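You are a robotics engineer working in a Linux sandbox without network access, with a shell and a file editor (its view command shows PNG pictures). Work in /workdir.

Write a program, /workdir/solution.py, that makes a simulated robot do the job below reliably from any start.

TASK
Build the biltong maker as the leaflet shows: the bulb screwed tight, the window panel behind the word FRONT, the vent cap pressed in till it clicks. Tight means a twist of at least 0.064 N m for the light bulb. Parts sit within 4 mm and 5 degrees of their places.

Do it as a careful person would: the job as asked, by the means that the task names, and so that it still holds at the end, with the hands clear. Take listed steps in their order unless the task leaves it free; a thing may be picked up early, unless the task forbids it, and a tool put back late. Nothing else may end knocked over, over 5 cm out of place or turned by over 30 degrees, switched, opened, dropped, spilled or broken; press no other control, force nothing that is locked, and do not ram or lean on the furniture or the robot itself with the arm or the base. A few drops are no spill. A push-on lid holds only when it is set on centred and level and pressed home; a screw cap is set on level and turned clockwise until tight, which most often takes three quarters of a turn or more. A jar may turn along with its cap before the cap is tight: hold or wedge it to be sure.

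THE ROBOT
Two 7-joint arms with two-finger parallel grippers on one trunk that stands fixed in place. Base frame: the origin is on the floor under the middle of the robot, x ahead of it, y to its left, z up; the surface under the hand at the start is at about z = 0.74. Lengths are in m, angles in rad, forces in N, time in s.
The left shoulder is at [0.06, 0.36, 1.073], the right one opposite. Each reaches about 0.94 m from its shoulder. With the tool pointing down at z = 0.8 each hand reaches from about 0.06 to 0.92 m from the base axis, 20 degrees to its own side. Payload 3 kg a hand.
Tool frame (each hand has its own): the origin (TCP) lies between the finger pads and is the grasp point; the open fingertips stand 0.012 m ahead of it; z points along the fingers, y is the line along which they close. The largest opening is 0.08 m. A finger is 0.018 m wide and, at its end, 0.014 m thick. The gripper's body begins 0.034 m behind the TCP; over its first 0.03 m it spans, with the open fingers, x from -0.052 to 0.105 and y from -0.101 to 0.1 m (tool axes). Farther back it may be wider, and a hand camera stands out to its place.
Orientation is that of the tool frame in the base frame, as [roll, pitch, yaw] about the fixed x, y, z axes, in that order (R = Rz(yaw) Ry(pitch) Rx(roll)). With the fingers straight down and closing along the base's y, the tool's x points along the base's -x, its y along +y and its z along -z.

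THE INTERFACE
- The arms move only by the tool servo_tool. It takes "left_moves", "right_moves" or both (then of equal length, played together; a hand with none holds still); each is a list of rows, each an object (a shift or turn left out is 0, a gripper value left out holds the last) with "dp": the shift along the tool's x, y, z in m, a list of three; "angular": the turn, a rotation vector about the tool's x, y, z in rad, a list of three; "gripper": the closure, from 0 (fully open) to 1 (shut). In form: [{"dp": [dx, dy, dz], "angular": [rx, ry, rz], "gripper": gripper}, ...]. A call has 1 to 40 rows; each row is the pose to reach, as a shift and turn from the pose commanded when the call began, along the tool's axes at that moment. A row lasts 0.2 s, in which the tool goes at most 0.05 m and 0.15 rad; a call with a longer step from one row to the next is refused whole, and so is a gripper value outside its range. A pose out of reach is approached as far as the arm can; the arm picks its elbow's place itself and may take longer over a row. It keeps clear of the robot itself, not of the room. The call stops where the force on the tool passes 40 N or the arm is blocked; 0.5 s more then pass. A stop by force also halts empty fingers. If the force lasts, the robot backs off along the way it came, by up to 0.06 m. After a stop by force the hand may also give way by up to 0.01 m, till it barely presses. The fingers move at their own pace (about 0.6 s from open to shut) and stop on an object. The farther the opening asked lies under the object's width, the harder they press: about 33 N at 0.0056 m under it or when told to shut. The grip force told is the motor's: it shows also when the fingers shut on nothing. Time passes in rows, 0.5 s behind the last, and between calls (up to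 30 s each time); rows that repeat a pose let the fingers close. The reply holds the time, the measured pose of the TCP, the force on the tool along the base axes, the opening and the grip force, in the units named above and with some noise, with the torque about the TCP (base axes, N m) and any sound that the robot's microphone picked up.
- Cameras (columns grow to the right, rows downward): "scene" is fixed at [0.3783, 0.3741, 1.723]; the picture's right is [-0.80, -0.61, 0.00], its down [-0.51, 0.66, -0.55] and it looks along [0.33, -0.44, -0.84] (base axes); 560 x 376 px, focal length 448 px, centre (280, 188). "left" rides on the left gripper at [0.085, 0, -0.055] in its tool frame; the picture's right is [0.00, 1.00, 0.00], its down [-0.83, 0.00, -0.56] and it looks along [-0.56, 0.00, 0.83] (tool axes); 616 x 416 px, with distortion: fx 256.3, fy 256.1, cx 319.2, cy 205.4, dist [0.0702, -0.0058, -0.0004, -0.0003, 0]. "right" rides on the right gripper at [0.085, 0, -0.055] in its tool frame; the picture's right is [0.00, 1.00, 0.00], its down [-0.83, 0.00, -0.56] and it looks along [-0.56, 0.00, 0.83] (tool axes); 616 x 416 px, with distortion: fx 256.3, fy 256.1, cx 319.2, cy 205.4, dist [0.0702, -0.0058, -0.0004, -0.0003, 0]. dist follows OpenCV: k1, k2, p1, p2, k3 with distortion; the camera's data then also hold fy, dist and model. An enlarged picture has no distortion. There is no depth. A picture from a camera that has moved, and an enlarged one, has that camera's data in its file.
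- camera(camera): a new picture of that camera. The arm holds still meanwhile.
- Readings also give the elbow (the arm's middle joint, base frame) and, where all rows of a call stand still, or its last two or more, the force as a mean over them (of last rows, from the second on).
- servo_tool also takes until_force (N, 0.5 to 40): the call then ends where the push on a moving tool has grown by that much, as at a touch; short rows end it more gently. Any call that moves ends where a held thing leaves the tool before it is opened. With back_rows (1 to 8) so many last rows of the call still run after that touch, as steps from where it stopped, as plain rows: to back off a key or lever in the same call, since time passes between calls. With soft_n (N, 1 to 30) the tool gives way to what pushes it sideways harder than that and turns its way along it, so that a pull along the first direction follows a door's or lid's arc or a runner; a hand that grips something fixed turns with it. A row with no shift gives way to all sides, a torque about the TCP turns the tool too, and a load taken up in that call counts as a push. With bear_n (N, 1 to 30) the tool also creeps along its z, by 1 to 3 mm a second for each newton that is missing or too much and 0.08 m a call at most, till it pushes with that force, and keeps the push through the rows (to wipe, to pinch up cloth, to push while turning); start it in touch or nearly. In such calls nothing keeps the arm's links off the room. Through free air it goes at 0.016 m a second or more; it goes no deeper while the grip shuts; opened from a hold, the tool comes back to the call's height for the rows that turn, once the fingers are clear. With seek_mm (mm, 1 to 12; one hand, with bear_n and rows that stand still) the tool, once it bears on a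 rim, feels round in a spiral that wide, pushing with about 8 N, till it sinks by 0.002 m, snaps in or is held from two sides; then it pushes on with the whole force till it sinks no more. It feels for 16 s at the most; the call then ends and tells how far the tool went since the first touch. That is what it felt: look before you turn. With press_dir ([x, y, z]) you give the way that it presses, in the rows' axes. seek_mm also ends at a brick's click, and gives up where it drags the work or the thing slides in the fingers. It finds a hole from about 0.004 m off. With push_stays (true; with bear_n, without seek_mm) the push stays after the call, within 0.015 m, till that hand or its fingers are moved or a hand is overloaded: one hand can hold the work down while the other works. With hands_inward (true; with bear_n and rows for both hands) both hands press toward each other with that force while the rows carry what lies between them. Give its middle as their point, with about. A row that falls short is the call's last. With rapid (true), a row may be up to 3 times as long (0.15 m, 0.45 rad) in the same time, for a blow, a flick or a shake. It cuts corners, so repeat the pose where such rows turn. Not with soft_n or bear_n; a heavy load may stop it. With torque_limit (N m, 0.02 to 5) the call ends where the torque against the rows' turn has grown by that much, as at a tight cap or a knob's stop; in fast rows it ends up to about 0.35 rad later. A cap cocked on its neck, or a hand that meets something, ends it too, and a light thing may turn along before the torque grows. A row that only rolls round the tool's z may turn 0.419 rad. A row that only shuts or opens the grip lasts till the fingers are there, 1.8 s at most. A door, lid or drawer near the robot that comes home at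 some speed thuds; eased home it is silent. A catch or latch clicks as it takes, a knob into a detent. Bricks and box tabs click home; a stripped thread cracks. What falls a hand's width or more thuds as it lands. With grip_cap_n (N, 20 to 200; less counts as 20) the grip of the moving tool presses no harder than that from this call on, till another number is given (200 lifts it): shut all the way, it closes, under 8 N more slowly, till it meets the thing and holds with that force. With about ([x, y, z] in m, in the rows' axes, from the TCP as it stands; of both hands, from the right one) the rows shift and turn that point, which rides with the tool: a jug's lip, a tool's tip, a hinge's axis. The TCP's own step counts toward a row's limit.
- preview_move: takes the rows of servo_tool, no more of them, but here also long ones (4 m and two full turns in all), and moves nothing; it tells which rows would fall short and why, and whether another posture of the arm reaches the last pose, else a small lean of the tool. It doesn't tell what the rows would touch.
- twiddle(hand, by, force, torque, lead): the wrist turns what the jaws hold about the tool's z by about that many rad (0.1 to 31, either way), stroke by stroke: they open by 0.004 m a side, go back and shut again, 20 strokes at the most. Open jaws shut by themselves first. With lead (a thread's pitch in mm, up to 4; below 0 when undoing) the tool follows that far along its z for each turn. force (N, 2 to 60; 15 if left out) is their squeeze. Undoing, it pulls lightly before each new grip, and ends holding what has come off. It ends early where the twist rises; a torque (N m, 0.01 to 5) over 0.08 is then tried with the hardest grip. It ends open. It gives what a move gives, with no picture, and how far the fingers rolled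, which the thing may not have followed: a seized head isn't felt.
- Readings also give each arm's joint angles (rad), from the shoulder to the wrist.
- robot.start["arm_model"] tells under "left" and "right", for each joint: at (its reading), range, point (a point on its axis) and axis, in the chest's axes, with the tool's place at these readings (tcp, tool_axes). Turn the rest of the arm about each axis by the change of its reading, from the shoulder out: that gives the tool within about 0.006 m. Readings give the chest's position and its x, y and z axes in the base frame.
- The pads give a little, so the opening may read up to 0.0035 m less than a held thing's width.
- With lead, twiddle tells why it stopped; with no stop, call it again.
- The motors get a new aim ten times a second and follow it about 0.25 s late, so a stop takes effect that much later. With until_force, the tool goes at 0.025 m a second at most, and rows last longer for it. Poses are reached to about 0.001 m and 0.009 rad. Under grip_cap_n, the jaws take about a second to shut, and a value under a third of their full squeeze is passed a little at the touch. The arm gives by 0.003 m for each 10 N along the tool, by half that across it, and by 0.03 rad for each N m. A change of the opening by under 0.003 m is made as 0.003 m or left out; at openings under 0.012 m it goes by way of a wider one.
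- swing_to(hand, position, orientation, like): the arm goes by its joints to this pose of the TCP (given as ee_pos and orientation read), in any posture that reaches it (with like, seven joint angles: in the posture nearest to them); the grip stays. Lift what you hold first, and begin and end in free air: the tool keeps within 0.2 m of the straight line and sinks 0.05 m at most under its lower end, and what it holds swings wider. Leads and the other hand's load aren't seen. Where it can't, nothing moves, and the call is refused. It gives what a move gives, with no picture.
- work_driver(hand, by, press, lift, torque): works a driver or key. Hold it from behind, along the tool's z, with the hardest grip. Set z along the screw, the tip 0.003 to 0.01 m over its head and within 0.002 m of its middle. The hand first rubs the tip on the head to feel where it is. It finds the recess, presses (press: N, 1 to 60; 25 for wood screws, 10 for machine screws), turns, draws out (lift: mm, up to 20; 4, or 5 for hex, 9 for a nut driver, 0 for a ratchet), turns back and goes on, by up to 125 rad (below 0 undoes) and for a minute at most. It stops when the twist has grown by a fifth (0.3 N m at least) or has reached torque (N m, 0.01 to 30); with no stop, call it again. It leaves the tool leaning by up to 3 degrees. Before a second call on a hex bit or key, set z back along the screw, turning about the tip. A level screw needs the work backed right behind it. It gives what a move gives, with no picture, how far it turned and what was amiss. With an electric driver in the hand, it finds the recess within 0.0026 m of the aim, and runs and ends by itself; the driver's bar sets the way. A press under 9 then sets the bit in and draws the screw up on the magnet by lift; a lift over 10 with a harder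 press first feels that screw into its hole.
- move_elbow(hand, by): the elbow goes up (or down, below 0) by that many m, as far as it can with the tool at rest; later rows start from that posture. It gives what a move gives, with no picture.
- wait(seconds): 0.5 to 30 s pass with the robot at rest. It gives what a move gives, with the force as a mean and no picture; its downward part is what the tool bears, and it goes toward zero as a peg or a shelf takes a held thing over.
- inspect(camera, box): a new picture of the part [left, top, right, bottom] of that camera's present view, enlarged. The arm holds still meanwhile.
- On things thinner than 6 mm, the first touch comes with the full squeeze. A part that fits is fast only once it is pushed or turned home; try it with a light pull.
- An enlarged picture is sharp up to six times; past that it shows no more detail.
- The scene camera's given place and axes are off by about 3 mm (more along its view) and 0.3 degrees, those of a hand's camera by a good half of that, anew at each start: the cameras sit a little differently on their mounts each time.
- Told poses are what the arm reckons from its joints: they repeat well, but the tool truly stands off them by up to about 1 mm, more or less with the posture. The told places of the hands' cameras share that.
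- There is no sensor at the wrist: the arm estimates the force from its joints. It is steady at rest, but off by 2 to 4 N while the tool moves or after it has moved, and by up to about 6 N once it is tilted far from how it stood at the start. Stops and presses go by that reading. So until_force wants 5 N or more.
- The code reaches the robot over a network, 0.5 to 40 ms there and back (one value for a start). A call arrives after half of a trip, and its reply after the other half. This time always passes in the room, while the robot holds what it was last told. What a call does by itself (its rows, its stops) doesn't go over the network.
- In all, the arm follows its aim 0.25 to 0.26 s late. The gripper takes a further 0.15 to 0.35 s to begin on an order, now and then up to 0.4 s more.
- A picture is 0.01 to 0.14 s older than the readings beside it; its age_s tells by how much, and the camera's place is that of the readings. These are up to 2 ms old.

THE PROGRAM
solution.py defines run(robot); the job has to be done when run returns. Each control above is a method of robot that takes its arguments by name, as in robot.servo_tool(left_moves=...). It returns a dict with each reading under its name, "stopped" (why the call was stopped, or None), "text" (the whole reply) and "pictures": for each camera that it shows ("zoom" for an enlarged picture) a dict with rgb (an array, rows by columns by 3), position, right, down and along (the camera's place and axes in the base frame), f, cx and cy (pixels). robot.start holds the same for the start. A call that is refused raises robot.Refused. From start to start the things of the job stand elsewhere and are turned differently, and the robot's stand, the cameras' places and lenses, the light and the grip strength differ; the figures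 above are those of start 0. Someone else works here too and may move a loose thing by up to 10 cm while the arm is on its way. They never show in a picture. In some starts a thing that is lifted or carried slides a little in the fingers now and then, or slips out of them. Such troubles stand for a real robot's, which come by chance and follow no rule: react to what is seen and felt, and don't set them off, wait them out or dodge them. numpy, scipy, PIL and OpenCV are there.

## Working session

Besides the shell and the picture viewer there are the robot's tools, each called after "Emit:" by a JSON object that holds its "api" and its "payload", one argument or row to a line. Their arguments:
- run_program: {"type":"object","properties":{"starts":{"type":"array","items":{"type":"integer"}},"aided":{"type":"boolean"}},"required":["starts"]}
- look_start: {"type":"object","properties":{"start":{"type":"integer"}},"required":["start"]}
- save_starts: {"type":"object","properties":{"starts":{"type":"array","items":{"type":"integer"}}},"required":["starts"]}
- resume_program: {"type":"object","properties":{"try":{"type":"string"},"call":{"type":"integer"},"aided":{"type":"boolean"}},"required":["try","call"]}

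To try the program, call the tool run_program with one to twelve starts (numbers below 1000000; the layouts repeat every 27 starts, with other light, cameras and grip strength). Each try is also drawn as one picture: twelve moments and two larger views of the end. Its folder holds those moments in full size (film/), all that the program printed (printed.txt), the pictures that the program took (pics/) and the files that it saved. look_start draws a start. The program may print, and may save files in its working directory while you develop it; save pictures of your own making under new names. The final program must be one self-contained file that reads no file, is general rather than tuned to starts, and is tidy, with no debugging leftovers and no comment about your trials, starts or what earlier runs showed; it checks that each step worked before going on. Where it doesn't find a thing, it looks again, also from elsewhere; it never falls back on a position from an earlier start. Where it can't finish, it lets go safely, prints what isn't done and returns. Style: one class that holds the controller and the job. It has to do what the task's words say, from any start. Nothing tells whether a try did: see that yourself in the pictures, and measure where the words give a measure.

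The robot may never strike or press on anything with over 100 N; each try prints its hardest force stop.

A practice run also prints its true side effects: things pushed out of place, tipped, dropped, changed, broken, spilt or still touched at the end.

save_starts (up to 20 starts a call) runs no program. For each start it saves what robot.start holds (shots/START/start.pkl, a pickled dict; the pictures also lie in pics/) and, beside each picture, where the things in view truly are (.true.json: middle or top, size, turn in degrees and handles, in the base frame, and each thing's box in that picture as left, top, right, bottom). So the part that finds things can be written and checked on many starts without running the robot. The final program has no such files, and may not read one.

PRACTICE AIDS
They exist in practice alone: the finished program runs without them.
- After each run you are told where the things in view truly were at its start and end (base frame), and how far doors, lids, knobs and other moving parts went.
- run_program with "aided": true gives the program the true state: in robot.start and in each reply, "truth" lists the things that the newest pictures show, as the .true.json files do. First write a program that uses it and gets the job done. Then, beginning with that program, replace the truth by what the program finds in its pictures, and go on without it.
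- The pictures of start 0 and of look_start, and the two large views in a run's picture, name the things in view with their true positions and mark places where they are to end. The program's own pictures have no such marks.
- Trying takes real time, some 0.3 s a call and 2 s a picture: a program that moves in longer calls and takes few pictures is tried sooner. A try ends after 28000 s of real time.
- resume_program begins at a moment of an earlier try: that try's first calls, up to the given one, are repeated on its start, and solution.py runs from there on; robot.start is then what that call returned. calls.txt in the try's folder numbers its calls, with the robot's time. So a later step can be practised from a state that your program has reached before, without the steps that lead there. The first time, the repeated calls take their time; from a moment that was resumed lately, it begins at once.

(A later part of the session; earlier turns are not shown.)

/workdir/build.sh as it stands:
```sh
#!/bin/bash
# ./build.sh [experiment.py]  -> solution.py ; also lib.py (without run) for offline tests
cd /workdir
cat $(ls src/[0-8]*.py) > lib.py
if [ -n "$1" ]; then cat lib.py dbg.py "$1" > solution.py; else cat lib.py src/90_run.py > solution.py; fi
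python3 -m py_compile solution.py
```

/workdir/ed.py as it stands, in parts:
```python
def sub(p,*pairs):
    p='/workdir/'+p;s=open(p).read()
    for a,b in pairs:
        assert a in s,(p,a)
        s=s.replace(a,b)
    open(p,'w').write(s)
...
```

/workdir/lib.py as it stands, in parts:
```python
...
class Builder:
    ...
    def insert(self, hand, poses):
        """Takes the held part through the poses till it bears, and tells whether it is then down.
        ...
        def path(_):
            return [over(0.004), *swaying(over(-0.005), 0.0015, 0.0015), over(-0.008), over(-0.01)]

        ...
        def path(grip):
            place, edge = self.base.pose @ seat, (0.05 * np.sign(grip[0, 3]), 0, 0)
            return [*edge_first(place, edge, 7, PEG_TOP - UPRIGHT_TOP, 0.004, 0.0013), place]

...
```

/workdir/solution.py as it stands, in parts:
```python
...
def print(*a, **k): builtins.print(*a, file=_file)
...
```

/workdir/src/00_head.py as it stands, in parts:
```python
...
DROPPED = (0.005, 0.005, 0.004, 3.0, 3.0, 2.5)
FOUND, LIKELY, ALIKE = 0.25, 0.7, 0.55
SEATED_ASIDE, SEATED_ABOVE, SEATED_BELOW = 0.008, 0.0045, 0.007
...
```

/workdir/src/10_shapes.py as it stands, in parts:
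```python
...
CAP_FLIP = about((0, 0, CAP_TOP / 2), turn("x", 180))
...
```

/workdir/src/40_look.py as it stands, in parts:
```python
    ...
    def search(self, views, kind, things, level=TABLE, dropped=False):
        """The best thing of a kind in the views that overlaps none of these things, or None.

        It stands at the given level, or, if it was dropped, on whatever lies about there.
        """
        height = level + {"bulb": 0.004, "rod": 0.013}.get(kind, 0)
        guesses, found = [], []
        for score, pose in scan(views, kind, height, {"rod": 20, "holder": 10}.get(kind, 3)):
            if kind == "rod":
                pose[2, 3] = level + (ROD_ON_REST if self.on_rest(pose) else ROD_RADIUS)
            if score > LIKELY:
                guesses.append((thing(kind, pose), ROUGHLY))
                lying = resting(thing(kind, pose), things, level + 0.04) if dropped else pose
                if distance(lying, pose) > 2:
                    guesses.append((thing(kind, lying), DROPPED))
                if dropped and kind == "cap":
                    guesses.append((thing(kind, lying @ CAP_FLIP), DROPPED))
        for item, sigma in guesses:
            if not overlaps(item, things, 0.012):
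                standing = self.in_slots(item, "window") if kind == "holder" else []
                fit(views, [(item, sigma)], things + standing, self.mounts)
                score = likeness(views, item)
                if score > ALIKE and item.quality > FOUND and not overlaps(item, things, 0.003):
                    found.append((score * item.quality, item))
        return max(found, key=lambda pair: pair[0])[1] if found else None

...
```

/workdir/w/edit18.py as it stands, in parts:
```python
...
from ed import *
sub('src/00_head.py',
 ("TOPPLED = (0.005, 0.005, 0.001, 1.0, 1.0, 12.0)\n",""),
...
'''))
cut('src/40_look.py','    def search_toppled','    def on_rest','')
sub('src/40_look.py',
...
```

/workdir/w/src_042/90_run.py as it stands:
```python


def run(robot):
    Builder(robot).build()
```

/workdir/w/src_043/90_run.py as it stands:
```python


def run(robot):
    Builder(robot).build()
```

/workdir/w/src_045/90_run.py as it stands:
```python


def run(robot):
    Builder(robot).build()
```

```bash
cd /workdir/w && export OMP_NUM_THREADS=1; V=1 python3 b2.py 037_start88:8,9,11 037_start89:5 037_start92:6,7,9 042_start114:1 043_start124:1,3,5 044_start124:1 2>&1 | cut -c1-190
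```

```text
     [ 0.775 -0.072  1.01 ] -> cap [ 0.7682 -0.0718  1.0104] ypr [ 0.07 -0.34  0.37] q 0.23 like 0.86
     [ 0.775 -0.072  1.01 ] -> cap [ 0.774  -0.0716  1.0048] ypr [ 0.07  0.85 -0.32] q 0.33 like 0.89
     [ 0.775 -0.072  0.996] -> cap [ 0.7805 -0.0711  0.9981] ypr [ 0.07 -1.04 -0.16] q 0.36 like 0.90
     [ 0.775 -0.072  1.006] -> cap [ 0.7748 -0.0714  1.0038] ypr [-0.18  0.78  0.74] q 0.33 like 0.89
     [ 0.775 -0.072  1.016] -> cap [ 0.7736 -0.0716  1.0053] ypr [-0.19  0.96 -0.51] q 0.33 like 0.89
     [ 0.792 -0.072  1.016] -> cap [ 0.7833 -0.073   1.0087] ypr [-0.19 -0.92 -0.03] q 0.15 like 0.74
     [ 0.758 -0.072  1.016] -> cap [ 0.7618 -0.0725  1.0173] ypr [-0.13  3.88  1.61] q 0.22 like 0.86
     [ 0.783 -0.073  1.014] -> cap [ 0.7816 -0.0712  1.0109] ypr [-0.01 -1.    1.2 ] q 0.20 like 0.71
     [ 0.783 -0.073  1.038] -> cap [ 0.7798 -0.071   1.0321] ypr [ -0.     0.59 179.06] q 0.36 like 0.78
     [ 0.765 -0.07   1.014] -> cap [ 0.7672 -0.0718  1.0116] ypr [0.02 2.63 0.67] q 0.24 like 0.85
     [ 0.765 -0.07   1.038] -> cap [ 0.7688 -0.0713  1.0408] ypr [  0.02  -2.98 179.19] q 0.20 like 0.80
037_start88 8 True cap [ 0.7805 -0.0711  0.9981] ypr [ 0.07 -1.04 -0.16] q 0.55 | true ([0.776, -0.072, 1.016], -97.0, 0) err 7.4 cpu 2
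     [ 0.766 -0.069  1.014] -> cap [ 0.7639 -0.0709  1.0136] ypr [0.08 2.2  0.12] q 0.16 like 0.89
     [ 0.765 -0.07   1.012] -> cap [ 0.7645 -0.071   1.0124] ypr [-0.18  2.62  0.17] q 0.16 like 0.90
     [ 0.766 -0.069  1.014] -> cap [ 0.759  -0.0695  1.012 ] ypr [ 0.12 -3.28 -1.09] q 0.16 like 0.84
     [ 0.765 -0.07   1.012] -> cap [ 0.7635 -0.0701  1.0135] ypr [-0.17  3.27  2.37] q 0.19 like 0.90
     [ 0.766 -0.069  1.014] -> cap [ 0.7644 -0.0702  1.0128] ypr [0.12 2.35 2.07] q 0.19 like 0.90
     [ 0.775 -0.072  1.006] -> cap [ 0.7807 -0.0717  1.0096] ypr [-0.19  4.5  -0.31] q 0.16 like 0.71
     [ 0.775 -0.072  1.016] -> cap [ 0.7766 -0.0708  1.0173] ypr [-0.16  1.92  0.96] q 0.19 like 0.62
     [ 0.777 -0.07   1.014] -> cap [ 0.7775 -0.0704  1.0146] ypr [0.08 4.29 2.03] q 0.19 like 0.67
     [ 0.777 -0.07   1.038] -> cap [ 0.7628 -0.0732  1.0378] ypr [  0.    -3.57 179.96] q 0.15 like 0.82
     [ 0.765 -0.073  1.014] -> cap [ 0.757  -0.0704  1.0142] ypr [ 0.03 -3.47 -1.02] q 0.16 like 0.83
     [ 0.765 -0.073  1.038] -> cap [ 0.761  -0.0711  1.0402] ypr [  -0.04   -4.78 -179.03] q 0.19 like 0.86
     [ 0.768 -0.061  1.014] -> cap [ 0.7621 -0.0637  1.0082] ypr [ 0.02 -1.63 -1.24] q 0.15 like 0.80
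     [ 0.768 -0.061  1.038] -> cap [ 0.7642 -0.0607  1.0341] ypr [ -0.     1.12 179.86] q 0.13 like 0.65
037_start88 9 False cap [ 0.7658 -0.0693  1.0136] ypr [0.08 2.2  0.12] q 0.44 | true ([0.772, -0.071, 1.022], -96.0, 30) err 6.9 cpu 2
     [ 0.769 -0.072  1.011] -> cap [ 0.768  -0.0716  1.0115] ypr [ 0.   -0.34 -0.35] q 0.29 like 0.89
     [ 0.768 -0.072  1.011] -> cap [ 0.7679 -0.0717  1.0115] ypr [ 0.   -0.34 -0.35] q 0.29 like 0.89
     [ 0.769 -0.072  1.011] -> cap [ 0.7721 -0.0721  1.0036] ypr [0.01 3.79 0.62] q 0.40 like 0.85
     [ 0.768 -0.072  1.011] -> cap [ 0.7656 -0.0718  1.0129] ypr [-0.03  2.53 -1.  ] q 0.39 like 0.85
     [ 0.769 -0.072  1.013] -> cap [ 0.7699 -0.071   1.0102] ypr [ -0.   -16.08   3.11] q 0.33 like 0.90
     [ 0.794 -0.073  1.016] -> cap [ 0.7875 -0.0629  1.0123] ypr [-0.24 -3.19 -2.11] q 0.11 like 0.52
     [ 0.777 -0.072  1.016] -> cap [ 0.7739 -0.0716  1.0042] ypr [-0.29  0.41  2.02] q 0.40 like 0.86
     [ 0.783 -0.073  1.014] -> cap [ 0.7733 -0.0722  1.005 ] ypr [-0.    0.64 -0.08] q 0.36 like 0.89
     [ 0.783 -0.073  1.038] -> cap [ 0.7761 -0.0724  1.0343] ypr [   0.15    6.65 -177.43] q 0.39 like 0.80
     [ 0.765 -0.07   1.013] -> cap [ 0.7659 -0.0716  1.011 ] ypr [  0.01 -13.64   0.57] q 0.33 like 0.88
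     [ 0.758 -0.07   1.036] -> cap [ 0.7633 -0.0714  1.0368] ypr [ -0.02 -14.65 178.32] q 0.36 like 0.80
037_start88 11 True cap [ 0.7739 -0.0716  1.0042] ypr [-0.29  0.41  2.02] q 0.21 | true ([0.775, -0.072, 1.016], -95.0, 0) err 1.0 cpu 2
     [ 0.693 -0.02   1.01 ] -> cap [ 0.688  -0.0206  1.0104] ypr [-0.44  0.31 -0.02] q 0.16 like 0.94
     [ 0.693 -0.02   1.01 ] -> cap [ 0.692  -0.0203  1.0047] ypr [-0.44  0.89 -0.19] q 0.33 like 0.93
     [ 0.693 -0.02   0.996] -> cap [ 0.6927 -0.0202  1.0036] ypr [-0.43  0.66  0.37] q 0.35 like 0.93
     [ 0.693 -0.02   1.006] -> cap [ 0.6922 -0.0203  1.0043] ypr [-0.47  0.79  0.09] q 0.33 like 0.93
     [ 0.693 -0.02   1.016] -> cap [ 0.6916 -0.0204  1.0051] ypr [-0.48  0.96 -0.48] q 0.33 like 0.93
     [ 0.71  -0.02   1.016] -> cap [ 0.7049 -0.024   1.0089] ypr [-0.47 -0.6  -0.52] q 0.13 like 0.67
     [ 0.676 -0.02   1.016] -> cap [ 0.6818 -0.0199  1.0149] ypr [-0.53  2.17 -3.1 ] q 0.19 like 0.85
     [ 0.699 -0.019  1.014] -> cap [ 0.6919 -0.0204  1.0048] ypr [-0.    0.85 -0.37] q 0.33 like 0.93
     [ 0.699 -0.019  1.038] -> cap [ 0.6938 -0.0206  1.0366] ypr [   0.02    2.61 -179.18] q 0.30 like 0.86
     [ 0.684 -0.022  1.014] -> cap [ 0.6913 -0.0205  1.0054] ypr [-0.01  1.09 -0.74] q 0.33 like 0.93
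     [ 0.684 -0.022  1.038] -> cap [ 0.6933 -0.0207  1.0372] ypr [   0.02    2.61 -179.08] q 0.26 like 0.86
037_start89 5 True cap [ 0.6927 -0.0202  1.0036] ypr [-0.43  0.66  0.37] q 0.50 | true ([0.692, -0.02, 1.016], -87.0, 0) err 1.0 cpu 2
     [0.774 0.034 1.013] -> cap [0.7661 0.0337 1.0128] ypr [ 0.47  0.23 -0.1 ] q 0.18 like 0.85
     [0.774 0.034 1.013] -> cap [0.7735 0.0335 1.0046] ypr [0.47 0.61 0.95] q 0.35 like 0.88
     [0.774 0.034 1.014] -> cap [0.7734 0.0335 1.0046] ypr [0.47 0.61 1.04] q 0.35 like 0.88
     [0.775 0.034 1.006] -> cap [0.7738 0.0334 1.0041] ypr [0.88 0.51 0.97] q 0.36 like 0.88
     [0.775 0.034 1.016] -> cap [0.7733 0.0335 1.0048] ypr [0.88 0.61 0.97] q 0.35 like 0.88
     [0.758 0.034 1.016] -> cap [0.7634 0.0331 1.015 ] ypr [ 0.83  3.52 -1.56] q 0.26 like 0.83
     [0.783 0.032 1.014] -> cap [0.7736 0.0333 1.0044] ypr [0.01 0.49 1.21] q 0.31 like 0.86
     [0.783 0.032 1.038] -> cap [0.7756 0.0323 1.036 ] ypr [   0.04    2.22 -177.75] q 0.26 like 0.83
     [0.771 0.029 1.014] -> cap [0.7728 0.0333 1.0051] ypr [0.   0.78 0.44] q 0.33 like 0.89
     [0.771 0.029 1.038] -> cap [0.7752 0.0324 1.0365] ypr [   0.04    2.29 -177.83] q 0.25 like 0.83
037_start92 6 True cap [0.7738 0.0334 1.0041] ypr [0.88 0.51 0.97] q 0.45 | true ([0.776, 0.034, 1.016], -117.0, 0) err 2.2 cpu 2
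     [0.767 0.032 1.013] -> cap [0.7649 0.0332 1.0128] ypr [ 0.47  0.23 -0.1 ] q 0.22 like 0.81
     [0.767 0.034 1.013] -> cap [0.7649 0.0332 1.0128] ypr [ 0.47  0.23 -0.1 ] q 0.22 like 0.81
     [0.767 0.032 1.013] -> cap [0.768  0.033  1.0102] ypr [0.5  2.43 1.88] q 0.30 like 0.86
     [0.767 0.034 1.013] -> cap [0.7697 0.0321 1.0058] ypr [ 0.38  3.93 -2.54] q 0.28 like 0.83
     [0.767 0.032 1.014] -> cap [0.7678 0.033  1.0104] ypr [0.51 2.5  1.82] q 0.29 like 0.86
     [0.775 0.034 1.006] -> cap [0.7744 0.0335 1.0036] ypr [0.88 0.51 0.88] q 0.35 like 0.87
     [0.775 0.034 1.016] -> cap [0.7732 0.0334 1.0048] ypr [0.88 0.69 0.42] q 0.34 like 0.87
     [0.792 0.035 1.016] -> cap [0.7897 0.0403 1.0146] ypr [ 0.92 -1.55 -2.98] q 0.14 like 0.47
     [0.758 0.034 1.016] -> cap [0.763  0.0331 1.015 ] ypr [ 0.83  3.4  -1.55] q 0.27 like 0.82
     [0.783 0.032 1.014] -> cap [0.774  0.0335 1.004 ] ypr [0.   0.51 0.71] q 0.33 like 0.88
     [0.783 0.032 1.038] -> cap [0.7765 0.0324 1.035 ] ypr [   0.03    2.04 -178.33] q 0.32 like 0.83
     [0.765 0.032 1.014] -> cap [0.7697 0.0329 1.0082] ypr [0.  1.6 0.3] q 0.28 like 0.86
     [0.765 0.032 1.038] -> cap [0.7752 0.0322 1.0363] ypr [   0.05    2.08 -177.35] q 0.21 like 0.84
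037_start92 7 True cap [0.7744 0.0335 1.0036] ypr [0.88 0.51 0.88] q 0.21 | true ([0.776, 0.034, 1.016], -117.0, 0) err 1.7 cpu 2
     [0.767 0.035 1.014] -> cap [0.765  0.0345 1.0136] ypr [ 0.38 -0.05  0.05] q 0.16 like 0.93
     [0.767 0.035 1.013] -> cap [0.7655 0.0345 1.0127] ypr [ 0.47  0.23 -0.1 ] q 0.17 like 0.93
     [0.767 0.035 1.014] -> cap [0.76   0.0361 1.013 ] ypr [ 0.27 -4.72  2.6 ] q 0.20 like 0.87
     [0.767 0.035 1.013] -> cap [0.7588 0.0358 1.0146] ypr [ 0.39 -4.56  2.  ] q 0.21 like 0.86
     [0.767 0.035 1.014] -> cap [0.7588 0.0359 1.0146] ypr [ 0.29 -4.5   2.26] q 0.21 like 0.86
     [0.775 0.035 1.006] -> cap [0.7715 0.0352 1.0014] ypr [ 1.21  3.58 -0.38] q 0.21 like 0.90
     [0.775 0.035 1.016] -> cap [0.7817 0.0337 1.0217] ypr [ 1.21  3.99 -0.46] q 0.21 like 0.44
     [0.792 0.035 1.016] -> cap [0.789  0.0373 1.0143] ypr [1.24 1.39 1.32] q 0.16 like 0.45
     [0.758 0.034 1.016] -> cap [0.7571 0.0358 1.0165] ypr [ 1.14 -4.01  2.4 ] q 0.22 like 0.86
     [0.78  0.035 1.014] -> cap [0.7835 0.0335 1.0223] ypr [-0.    0.32 -0.69] q 0.20 like 0.43
     [0.78  0.035 1.038] -> cap [0.7735 0.0347 1.0358] ypr [ -0.01   2.5  179.73] q 0.21 like 0.89
     [0.765 0.032 1.014] -> cap [0.7604 0.0358 1.0125] ypr [-0.09 -4.88  2.11] q 0.20 like 0.87
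     [0.765 0.032 1.038] -> cap [0.7721 0.0348 1.038 ] ypr [ -0.01   0.95 179.18] q 0.25 like 0.88
     [0.777 0.023 1.014] -> cap [0.7725 0.0341 1.0092] ypr [ 0.03 -4.95 -0.68] q 0.12 like 0.87
     [0.777 0.023 1.038] -> cap [0.7737 0.0196 1.0365] ypr [ -0.01   1.16 179.34] q 0.09 like 0.73
037_start92 9 False cap [0.767  0.0347 1.0136] ypr [ 0.38 -0.05  0.05] q 0.38 | true ([0.772, 0.035, 1.021], -114.0, 22) err 6.8 cpu 2
     [ 0.699 -0.157  0.74 ] -> cap [ 0.6994 -0.1584  0.74  ] ypr [ 0.  0. -0.] q 0.54 like 0.99
     [ 0.699 -0.157  0.764] -> cap [ 0.7004 -0.1584  0.772 ] ypr [ -0.01   2.97 179.8 ] q 0.51 like 0.94
     [ 0.711 -0.16   0.74 ] -> cap [ 0.6995 -0.1585  0.74  ] ypr [0. 0. 0.] q 0.52 like 0.99
     [ 0.711 -0.16   0.764] -> cap [ 0.7008 -0.1587  0.7716] ypr [   0.02    3.21 -179.39] q 0.50 like 0.95
     [ 0.702 -0.169  0.74 ] -> cap [ 0.6995 -0.1585  0.74  ] ypr [ 0.  0. -0.] q 0.53 like 0.99
     [ 0.702 -0.169  0.764] -> cap [ 0.7037 -0.1603  0.7631] ypr [   0.01    1.16 -178.7 ] q 0.29 like 0.94
042_start114 1 True cap [ 0.6994 -0.1584  0.74  ] ypr [ 0.  0. -0.] q 0.02 | true ([0.7, -0.159, 0.752], -95.0, 0) err 0.9 cpu 2
     [ 0.567 -0.046  0.74 ] -> cap [ 0.5699 -0.0471  0.7399] ypr [-0. -0.  0.] q 0.40 like 0.98
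     [ 0.567 -0.046  0.743] -> cap [ 0.5718 -0.0463  0.7359] ypr [-0.   -3.18  0.19] q 0.57 like 0.98
     [ 0.567 -0.046  0.767] -> cap [ 0.571  -0.0463  0.7677] ypr [ -0.     0.25 179.89] q 0.68 like 0.95
     [ 0.579 -0.049  0.74 ] -> cap [ 0.57   -0.0471  0.7399] ypr [-0. -0.  0.] q 0.40 like 0.98
     [ 0.579 -0.049  0.743] -> cap [ 0.572  -0.0463  0.7359] ypr [-0.   -3.52  0.14] q 0.57 like 0.98
     [ 0.579 -0.049  0.767] -> cap [ 0.5711 -0.0464  0.7676] ypr [ -0.     0.35 179.92] q 0.68 like 0.95
043_start124 1 True cap [ 0.5711 -0.0464  0.7676] ypr [ -0.     0.35 179.92] q 0.52 | true ([0.572, -0.047, 0.756], 28.0, 180) err 1.2 cpu 2
     [ 0.567 -0.046  0.74 ] -> cap [ 0.5703 -0.0463  0.7399] ypr [-0. -0. -0.] q 0.41 like 0.99
     [ 0.567 -0.046  0.743] -> cap [ 0.5718 -0.0464  0.7361] ypr [-0.01 -3.02  0.38] q 0.56 like 0.98
     [ 0.567 -0.046  0.767] -> cap [ 0.5711 -0.0465  0.768 ] ypr [ -0.     0.34 179.95] q 0.67 like 0.95
     [ 0.579 -0.049  0.74 ] -> cap [ 0.5702 -0.0467  0.7399] ypr [-0. -0.  0.] q 0.39 like 0.99
     [ 0.579 -0.049  0.743] -> cap [ 0.572  -0.0464  0.7361] ypr [-0.01 -3.37  0.31] q 0.56 like 0.98
     [ 0.579 -0.049  0.767] -> cap [ 0.5712 -0.0465  0.7679] ypr [ -0.     0.46 179.97] q 0.68 like 0.95
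043_start124 3 True cap [ 0.5712 -0.0465  0.7679] ypr [ -0.     0.46 179.97] q 0.52 | true ([0.572, -0.047, 0.756], 28.0, 180) err 1.0 cpu 3
     [ 0.57  -0.046  0.74 ] -> cap [ 0.5705 -0.0463  0.7399] ypr [-0. -0. -0.] q 0.43 like 0.99
     [ 0.57  -0.046  0.743] -> cap [ 0.572  -0.0463  0.7362] ypr [-0.02 -3.42  0.59] q 0.56 like 0.98
     [ 0.57  -0.046  0.767] -> cap [ 0.5711 -0.0465  0.768 ] ypr [ -0.     0.22 179.95] q 0.68 like 0.95
     [ 0.582 -0.049  0.74 ] -> cap [ 0.5705 -0.0451  0.7399] ypr [ 0. -0. -0.] q 0.39 like 0.98
     [ 0.582 -0.049  0.743] -> cap [ 0.5722 -0.0464  0.7362] ypr [-0.02 -3.57  0.5 ] q 0.57 like 0.98
     [ 0.582 -0.049  0.767] -> cap [ 0.5713 -0.0465  0.7679] ypr [  -0.      0.34 -180.  ] q 0.68 like 0.95
043_start124 5 True cap [ 0.5713 -0.0465  0.7679] ypr [  -0.      0.34 -180.  ] q 0.52 | true ([0.572, -0.047, 0.756], 28.0, 180) err 1.0 cpu 3
044_start124 1 False cap [ 0.5394 -0.0196  1.0709] ypr [0.4  0.22 0.09] q 0.52 | true ([0.572, -0.047, 0.756], 28.0, 180) err 329.7 cpu 2
```

```bash
cd /workdir && cat > w/edit19.py <<'EOF'
import sys; sys.path.insert(0,'/workdir')
from ed import *
sub('src/00_head.py',("FOUND, LIKELY","UPTURNED = (0.005, 0.005, 0.0005, 0.7, 0.7, 0)\nFOUND, LIKELY"))
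sub('src/40_look.py',("lying @ CAP_FLIP), DROPPED)","lying @ CAP_FLIP), UPTURNED)"))
EOF
python3 w/edit19.py && ./build.sh e10.py; cd w; export OMP_NUM_THREADS=1; V=1 python3 b2.py 037_start88:8,9,11 037_start89:5 037_start92:6,7,9 042_start114:1 043_start124:1,3,5 2>&1 | grep "true\|17[0-9]\.\|180\. " | cut -c1-150
```

```text
     [ 0.783 -0.073  1.038] -> cap [ 0.7854 -0.072   1.0382] ypr [  -0.     -0.02 -179.97] q 0.21 like 0.83
     [ 0.765 -0.07   1.038] -> cap [ 0.7706 -0.0717  1.0382] ypr [   0.      0.16 -179.87] q 0.17 like 0.79
037_start88 8 True cap [ 0.7805 -0.0711  0.9981] ypr [ 0.07 -1.04 -0.16] q 0.55 | true ([0.776, -0.072, 1.016], -97.0, 0) err 7.4 cpu 2
     [ 0.777 -0.07   1.038] -> cap [ 0.7769 -0.0708  1.0381] ypr [ -0.     0.21 179.95] q 0.15 like 0.91
     [ 0.765 -0.073  1.038] -> cap [ 0.7603 -0.0708  1.0381] ypr [  0.    -0.01 179.94] q 0.17 like 0.71
     [ 0.768 -0.061  1.038] -> cap [ 0.7617 -0.0726  1.0382] ypr [ -0.     0.04 180.  ] q 0.15 like 0.80
037_start88 9 False cap [ 0.7658 -0.0693  1.0136] ypr [0.08 2.2  0.12] q 0.44 | true ([0.772, -0.071, 1.022], -96.0, 30) err 6.9 cpu 2
     [ 0.783 -0.073  1.038] -> cap [ 0.7731 -0.0719  1.0377] ypr [ -0.     0.05 179.81] q 0.32 like 0.77
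     [ 0.758 -0.07   1.036] -> cap [ 0.7628 -0.0717  1.0373] ypr [ -0.   -15.59 179.82] q 0.32 like 0.80
037_start88 11 True cap [ 0.7739 -0.0716  1.0042] ypr [-0.29  0.41  2.02] q 0.21 | true ([0.775, -0.072, 1.016], -95.0, 0) err 1.0 cpu 2
     [ 0.699 -0.019  1.038] -> cap [ 0.6928 -0.0207  1.0381] ypr [ -0.     0.57 179.89] q 0.19 like 0.91
     [ 0.684 -0.022  1.038] -> cap [ 0.6928 -0.0211  1.0382] ypr [ -0.     0.37 179.91] q 0.18 like 0.90
037_start89 5 True cap [ 0.6927 -0.0202  1.0036] ypr [-0.43  0.66  0.37] q 0.50 | true ([0.692, -0.02, 1.016], -87.0, 0) err 1.0 cpu 2
     [0.783 0.032 1.038] -> cap [0.7733 0.0331 1.0379] ypr [   0.      0.24 -179.91] q 0.24 like 0.84
     [0.771 0.029 1.038] -> cap [0.7728 0.033  1.038 ] ypr [   0.      0.08 -179.84] q 0.25 like 0.84
037_start92 6 True cap [0.7738 0.0334 1.0041] ypr [0.88 0.51 0.97] q 0.45 | true ([0.776, 0.034, 1.016], -117.0, 0) err 2.2 cpu 2
     [0.783 0.032 1.038] -> cap [0.7732 0.0331 1.0378] ypr [   0.      0.13 -179.99] q 0.25 like 0.84
     [0.765 0.032 1.038] -> cap [0.7744 0.0318 1.0378] ypr [ -0.     0.21 179.85] q 0.20 like 0.83
037_start92 7 True cap [0.7744 0.0335 1.0036] ypr [0.88 0.51 0.88] q 0.21 | true ([0.776, 0.034, 1.016], -117.0, 0) err 1.7 cpu 2
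     [0.78  0.035 1.038] -> cap [0.7724 0.0345 1.0378] ypr [ -0.     0.15 179.9 ] q 0.21 like 0.88
     [0.765 0.032 1.038] -> cap [0.7721 0.0345 1.0379] ypr [ -0.     0.16 179.88] q 0.21 like 0.88
     [0.777 0.023 1.038] -> cap [0.7789 0.0192 1.0379] ypr [  -0.     -0.01 -179.93] q 0.14 like 0.70
037_start92 9 False cap [0.767  0.0347 1.0136] ypr [ 0.38 -0.05  0.05] q 0.38 | true ([0.772, 0.035, 1.021], -114.0, 22) err 6.8 cpu 2
     [ 0.699 -0.157  0.764] -> cap [ 0.7035 -0.1592  0.7641] ypr [   0.      0.17 -179.97] q 0.30 like 0.95
     [ 0.711 -0.16   0.764] -> cap [ 0.7037 -0.1592  0.764 ] ypr [   0.      0.2  -179.98] q 0.30 like 0.95
     [ 0.702 -0.169  0.764] -> cap [ 0.7034 -0.1599  0.7639] ypr [   0.      0.21 -179.84] q 0.29 like 0.95
042_start114 1 True cap [ 0.6994 -0.1584  0.74  ] ypr [ 0.  0. -0.] q 0.02 | true ([0.7, -0.159, 0.752], -95.0, 0) err 0.9 cpu 2
     [ 0.567 -0.046  0.767] -> cap [ 0.5711 -0.0463  0.7672] ypr [ -0.     0.09 179.95] q 0.69 like 0.95
     [ 0.579 -0.049  0.767] -> cap [ 0.5712 -0.0464  0.7672] ypr [ -0.     0.13 179.96] q 0.69 like 0.95
043_start124 1 True cap [ 0.5712 -0.0464  0.7672] ypr [ -0.     0.13 179.96] q 0.52 | true ([0.572, -0.047, 0.756], 28.0, 180) err 1.4 cpu 2
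     [ 0.567 -0.046  0.767] -> cap [ 0.5712 -0.0465  0.7673] ypr [ -0.     0.12 179.98] q 0.68 like 0.95
     [ 0.579 -0.049  0.767] -> cap [ 0.5713 -0.0465  0.7673] ypr [ -0.     0.16 179.98] q 0.68 like 0.95
043_start124 3 True cap [ 0.5713 -0.0465  0.7673] ypr [ -0.     0.16 179.98] q 0.52 | true ([0.572, -0.047, 0.756], 28.0, 180) err 1.2 cpu 2
     [ 0.57  -0.046  0.767] -> cap [ 0.5713 -0.0465  0.7673] ypr [ -0.     0.08 179.98] q 0.68 like 0.95
     [ 0.582 -0.049  0.767] -> cap [ 0.5714 -0.0465  0.7673] ypr [ -0.     0.12 179.99] q 0.68 like 0.95
043_start124 5 True cap [ 0.5713 -0.0465  0.7673] ypr [ -0.     0.08 179.98] q 0.52 | true ([0.572, -0.047, 0.756], 28.0, 180) err 1.2 cpu 2
```

```bash
cd /workdir && ./build.sh && awk 'length>100 {print FILENAME": "length}' src/*.py | cut -d: -f1 | uniq -c; cat > w/lint.py <<'EOF'
import ast,re,collections,builtins
src=open('/workdir/solution.py').read();tree=ast.parse(src)
loads=collections.Counter(n.id for n in ast.walk(tree) if isinstance(n,ast.Name) and isinstance(n.ctx,ast.Load))
attrs=collections.Counter(n.attr for n in ast.walk(tree) if isinstance(n,ast.Attribute) and isinstance(n.ctx,ast.Load))
top=set()
for n in tree.body:
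    if isinstance(n,ast.Assign): names=[m.id for t in n.targets for m in ast.walk(t) if isinstance(m,ast.Name)]
    elif isinstance(n,(ast.FunctionDef,ast.ClassDef)): names=[n.name]
    elif isinstance(n,(ast.Import,ast.ImportFrom)): names=[a.asname or a.name for a in n.names]
    else: names=[]
    for k in names:
        if k in top: print('twice',k)
        top.add(k)
        if not loads[k] and k!='run': print('unused',k)
    if isinstance(n,ast.ClassDef):
        for m in n.body:
            if isinstance(m,ast.FunctionDef) and not attrs[m.name] and m.name!='__init__': print('unused method',m.name)
for n in ast.walk(tree):
    if isinstance(n,ast.Attribute) and isinstance(n.ctx,ast.Store) and not attrs[n.attr]: print('attr never read',n.attr)
    if isinstance(n,ast.Call) and getattr(n.func,'id','')=='SimpleNamespace':
        for k in n.keywords:
            if k.arg and not attrs[k.arg]: print('field never read',k.arg)
    if isinstance(n,ast.FunctionDef):
        l={m.id for m in ast.walk(n) if isinstance(m,ast.Name) and isinstance(m.ctx,ast.Load)}
        s={m.id for m in ast.walk(n) if isinstance(m,ast.Name) and isinstance(m.ctx,ast.Store)}|{a.arg for a in n.args.args}
        for k in s-l-{'_','self'}: print('unused local',n.name,k)
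        sh=sorted(s&(top|set(dir(builtins)))-{'_'})
        if sh: print('shadows',n.name,sh)
allstores={m.id for m in ast.walk(tree) if isinstance(m,ast.Name) and isinstance(m.ctx,ast.Store)}|{a.arg for m in ast.walk(tree) if isinstance(m,ast.arguments) for a in m.args+[x for x in (m.vararg,m.kwarg) if x]}|{m.name for m in ast.walk(tree) if isinstance(m,(ast.FunctionDef,ast.ExceptHandler))}
for k in loads:
    if k not in top|allstores|set(dir(builtins)): print('undefined',k)
EOF
python3 w/lint.py; grep -nE '^.{101,}' src/*.py | sed 's/^src\///'
```

```text
      1 src/00_head.py
      8 src/10_shapes.py
     10 src/15_arm.py
      4 src/17_grips.py
      8 src/20_vision.py
     10 src/30_motion.py
     12 src/40_look.py
      6 src/50_handle.py
     11 src/60_job.py
shadows holder_shape ['walls']
shadows scan ['colours']
field never read view
field never read pixel
field never read weight
field never read strength
field never read offsets
00_head.py:25:CAMERA = np.array([[0, -0.8285, -0.56, 0.085], [1, 0, 0, 0], [0, -0.56, 0.8285, -0.055], [0, 0, 0, 1]])
10_shapes.py:105:    edges = box_edges(inset(body, 0.0002)) + ring(0.0261, COLLAR_TOP, 16) + ring(0.0227, COLLAR_TOP, 16)
10_shapes.py:126:    return shape(boxes, marks=marks, cones=cones, balls=[((0, 0, BULB_CENTRE), BULB_RADIUS)], period=0)
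10_shapes.py:140:    ends = [edge[:, [0, 2, 1]] for side in (1, -1) for edge in ring(0.0056, side * (ROD_HALF - 0.0004), 10)]
10_shapes.py:157:        edges += box_edges(rail) + [e for tooth in teeth for e in box_edges(tooth) if e[0, 2] > 0.019]
10_shapes.py:161:    marks = [("wood", dots(0.034, 0.068, 0.006, 0.017)), ("wood", tips), ("table", beside), ("table", beyond)]
10_shapes.py:166:    """The hand in its tool frame, with the fingers this far apart: five boxes, then the fingers'."""
10_shapes.py:168:             box((0.076, 0.108), 0.013, (-0.082, -0.05)), box((0.03, 0.076), 0.005, (-0.098, -0.068)),
10_shapes.py:194:    While it is held, pivot is the tool's pose in the thing's frame, grip is what that was planned to be,
15_arm.py:12:    poses[:, :3, :3] = Rotation.from_euler("ZXY", values[:, 3:] * (1, 1, -1), degrees=True).as_matrix()
15_arm.py:23:    """Tool poses along straight legs, a step apart at most; with ease, each leg starts and ends slowly."""
15_arm.py:37:    """Plain ways between two sets of tool angles, over the top or round the front, shortest first."""
15_arm.py:50:    return sorted(distinct.values(), key=lambda way: sum(map(leg_length, way, way[1:])) + 0.04 * len(way))
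15_arm.py:59:    swerves = random.normal(size=(len(way) - 2, 6)) * (0.05, 0.07, 0.06, 20, 8, 10) * random.random()
15_arm.py:89:        lift = np.arccos(np.clip((UPPER_ARM ** 2 + span ** 2 - FOREARM ** 2) / (2 * UPPER_ARM * span), -1, 1))
15_arm.py:107:    arm_boxes = [box(0.06, bulge, (-FOREARM, 0)), box(0.06, 0.115, (-FOREARM - 0.06, 0.07 - FOREARM))]
15_arm.py:150:    """Joint angles, a small step apart, that swing the elbow round till the third joint has this angle.
15_arm.py:160:        if abs(idle[2]) < 0.1 or (np.where(step > 0, high - angles, angles - low) < 3 * np.abs(step)).any():
15_arm.py:187:    """How far boxes, carried by each of the poses, keep from a thing; negative when they overlap."""
17_grips.py:16:    return SimpleNamespace(grips=poses[costs < FORBIDDEN], costs=costs[costs < FORBIDDEN], width=width,
17_grips.py:30:    """The farther from its middle a wide panel is held, the more it creeps round between the pads."""
17_grips.py:31:    holds = [*product((0.001, 0.035, 0.05), (0.006, 0.011, 0.016, 0.02, 0.024), (0, 15, 30, 38, 45)),
17_grips.py:45:             in product(turns("z", 180), (-0.0175, 0.0175, 0.045), (0.214, 0.219), (0, 8, 15, 30, 38, 45))]
20_vision.py:65:    """A view's map of the named colour, or with "free" of what no hand covers; each is made once."""
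20_vision.py:121:            score *= 0.1 + 0.9 * sum(colours[i:i + rows, j:j + columns] for i, j in cells) / len(cells)
20_vision.py:163:        facing = (radii[0] + (radii[1] - radii[0]) * (sight @ axis) / (axis @ axis)) / np.linalg.norm(side)
20_vision.py:165:            front, flank = facing * unit(np.cross(side, axis)), np.sqrt(1 - facing ** 2) * unit(side)
20_vision.py:185:            cv2.line(mask, *np.round(ends).astype(int).tolist(), 1.0, 2 + int(0.002 * view.focal / depth))
20_vision.py:315:            match[:, owners == id(items[i])] *= core_shown(views, items[i], poses, around(i))[:, None]
20_vision.py:323:    for i, item in sorted(enumerate(items), key=lambda pair: pair[0] != base and pair[0] not in riders):
20_vision.py:330:        improve([i, *riders] if i == base else [i], 2 * play + 0.004, starts, np.geomspace(first, 0.0007, 7))
30_motion.py:71:        return shift(*self.now[hand + "_ee_pos"]) @ turn("xyz", np.degrees(self.now[hand + "_orientation"]))
30_motion.py:93:        return [obstacle(place, *boxes) for places, boxes in self.limbs(hand, np.array(poses)) for place in places]
30_motion.py:99:        """For each tool pose: the reach to spare, the arm's clearance, and that of fingers and load."""
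30_motion.py:115:            rows = [{"dp": step[:3].tolist(), "angular": step[3:].tolist(), **grip} for step in steps]
30_motion.py:163:        """Takes the tool to the first pose of a course, ready to go on straight through the rest."""
30_motion.py:215:            return np.min([clearance(places, boxes, things + self.room) for places, boxes in links], 0)
30_motion.py:223:            lack = max(min(before[0], wanted[0]) - before.min(), (wanted - after).max(), miss - 0.002, 0)
30_motion.py:224:            drift = max(abs(swivel_of(model, postures[-1])) - swivel_left, 40 * (abs(postures[-1][2]) - 1), 0)
30_motion.py:231:        """Swings the elbow through the postures, in steps so small that the tool keeps its place."""
30_motion.py:232:        place = {"position": self.now[hand + "_ee_pos"], "orientation": self.now[hand + "_orientation"]}
40_look.py:37:            cost += 2 * shortfall(angle_between(sights, unit(points.mean(0) - view.camera[:3, 3])), 35)
40_look.py:131:            self.move(hand, tool((max(x, 0.5), y, z + 0.02)), tool((max(x, 0.55), min(y, 0.3), 1.2)))
40_look.py:161:        """Takes what lies left of the table's edge, and the paper behind the base, as tall obstacles."""
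40_look.py:184:                close.append(self.observe(hand, socket, -SIDE[hand] * azimuth, elevation, 0.28, frame))
40_look.py:187:        face = np.array(list(product([-0.085], np.linspace(-0.06, 0.06, 120), np.linspace(0.01, 0.026, 12))))
40_look.py:207:                fit(views, [(option, STANDING)], self.things + panels[:slot] + panels[slot + 1:], self.mounts)
40_look.py:214:        max(wide, key=lambda panel: sample(green, project(views[-1], apply(panel.pose, edge))).mean()).kind = "back"
40_look.py:225:                views.append(self.observe(hand, points, azimuth, elevation, 0.35, np.vstack([points, frame]), views))
40_look.py:235:        for item in self.all_of("base", "holder", "lid", "pan", "rest", "rod", "bulb", "cap", *PANELS):
40_look.py:256:        """Where a part may have fallen: straight down from where it was last, or in or by a seat."""
40_look.py:267:            views = [SimpleNamespace(**{**vars(view), "known": known_lines(view, things)}) for view in views]
40_look.py:269:            levels += [lid.pose[2, 3] + LID_TOP for lid in self.all_of("lid") if lid.seat is not None]
50_handle.py:8:        cost = shortfall(spare, 0.04) + shortfall(spare, 0.012) + shortfall(body, 0.012) + shortfall(tip, 0.003)
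50_handle.py:19:                                         for places, boxes in limbs], 0) for pose in meeting @ lefts])
50_handle.py:20:                left, right = (shortfall(arm_links(hand, self.shoulders[hand], meeting @ grips)[0], 0.04)
50_handle.py:27:        """The poses by which a part leaves its place: in the holder, a panel goes along its slot."""
50_handle.py:202:        if not self.hand_with(item) and self.seat_of(item) is not None and self.seated(item, anchors):
50_handle.py:275:        self.move(hand, shift(z=TABLE - skin_of(item)[:, 2].min()) @ self.pose(hand), step=0.005, until_force=6)
60_job.py:77:            stops = [(-0.003, 0.016, 6, 9), (-0.003, 0, 6, 9), (0.0015, 0, 6, 9), (0.0015, 0, 0, 9), (0, 0, 0, 9)]
60_job.py:78:            poses = [place(lead * along, out, up) @ about(corner, turn("z", lead * yaw) @ turn("x", lean))
60_job.py:80:            return [*poses, *swaying(shift(z=-0.0045) @ poses[-1]), place(0, 0, up - 0.009) @ turn("x", 6),
60_job.py:81:                    place(0, 0, up - 0.011), place(0, 0, 0.005), place(0, -0.0012, 0.003), place(0, -0.0012)]
60_job.py:91:        """Draws the base back if a rod lies so close by it that the fingers can't get round that."""
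60_job.py:94:            self.drag_base(self.base_place(self.base_start[:3, 3] + (0.025, 0, 0), self.others(self.base)))
60_job.py:135:        views = [self.observe(plan.hand, middle, azimuth, 60, 0.3, skin_of(self.base)) for azimuth in (30, -30)]
60_job.py:185:            faces = [self.on_base(panel, (0, PANEL_HALF, PANEL_HEIGHT))[1] for panel in self.all_of("gauze")]
60_job.py:186:            place, play = self.base.pose @ seat @ shift(y=np.mean(faces)), np.ptp(faces) / 2 - ROD_HALF
60_job.py:190:            poses = edge_first(place, edge, 6, PANEL_HEIGHT - NOTCH_FLOOR, 0.005 - play, 0.002 + abs(play))
60_job.py:204:            dipped = about((*lead * LID_INNER, LID_RIM), turn("y", 4 * lead[0]) @ turn("x", -2.5 * lead[1]))
```

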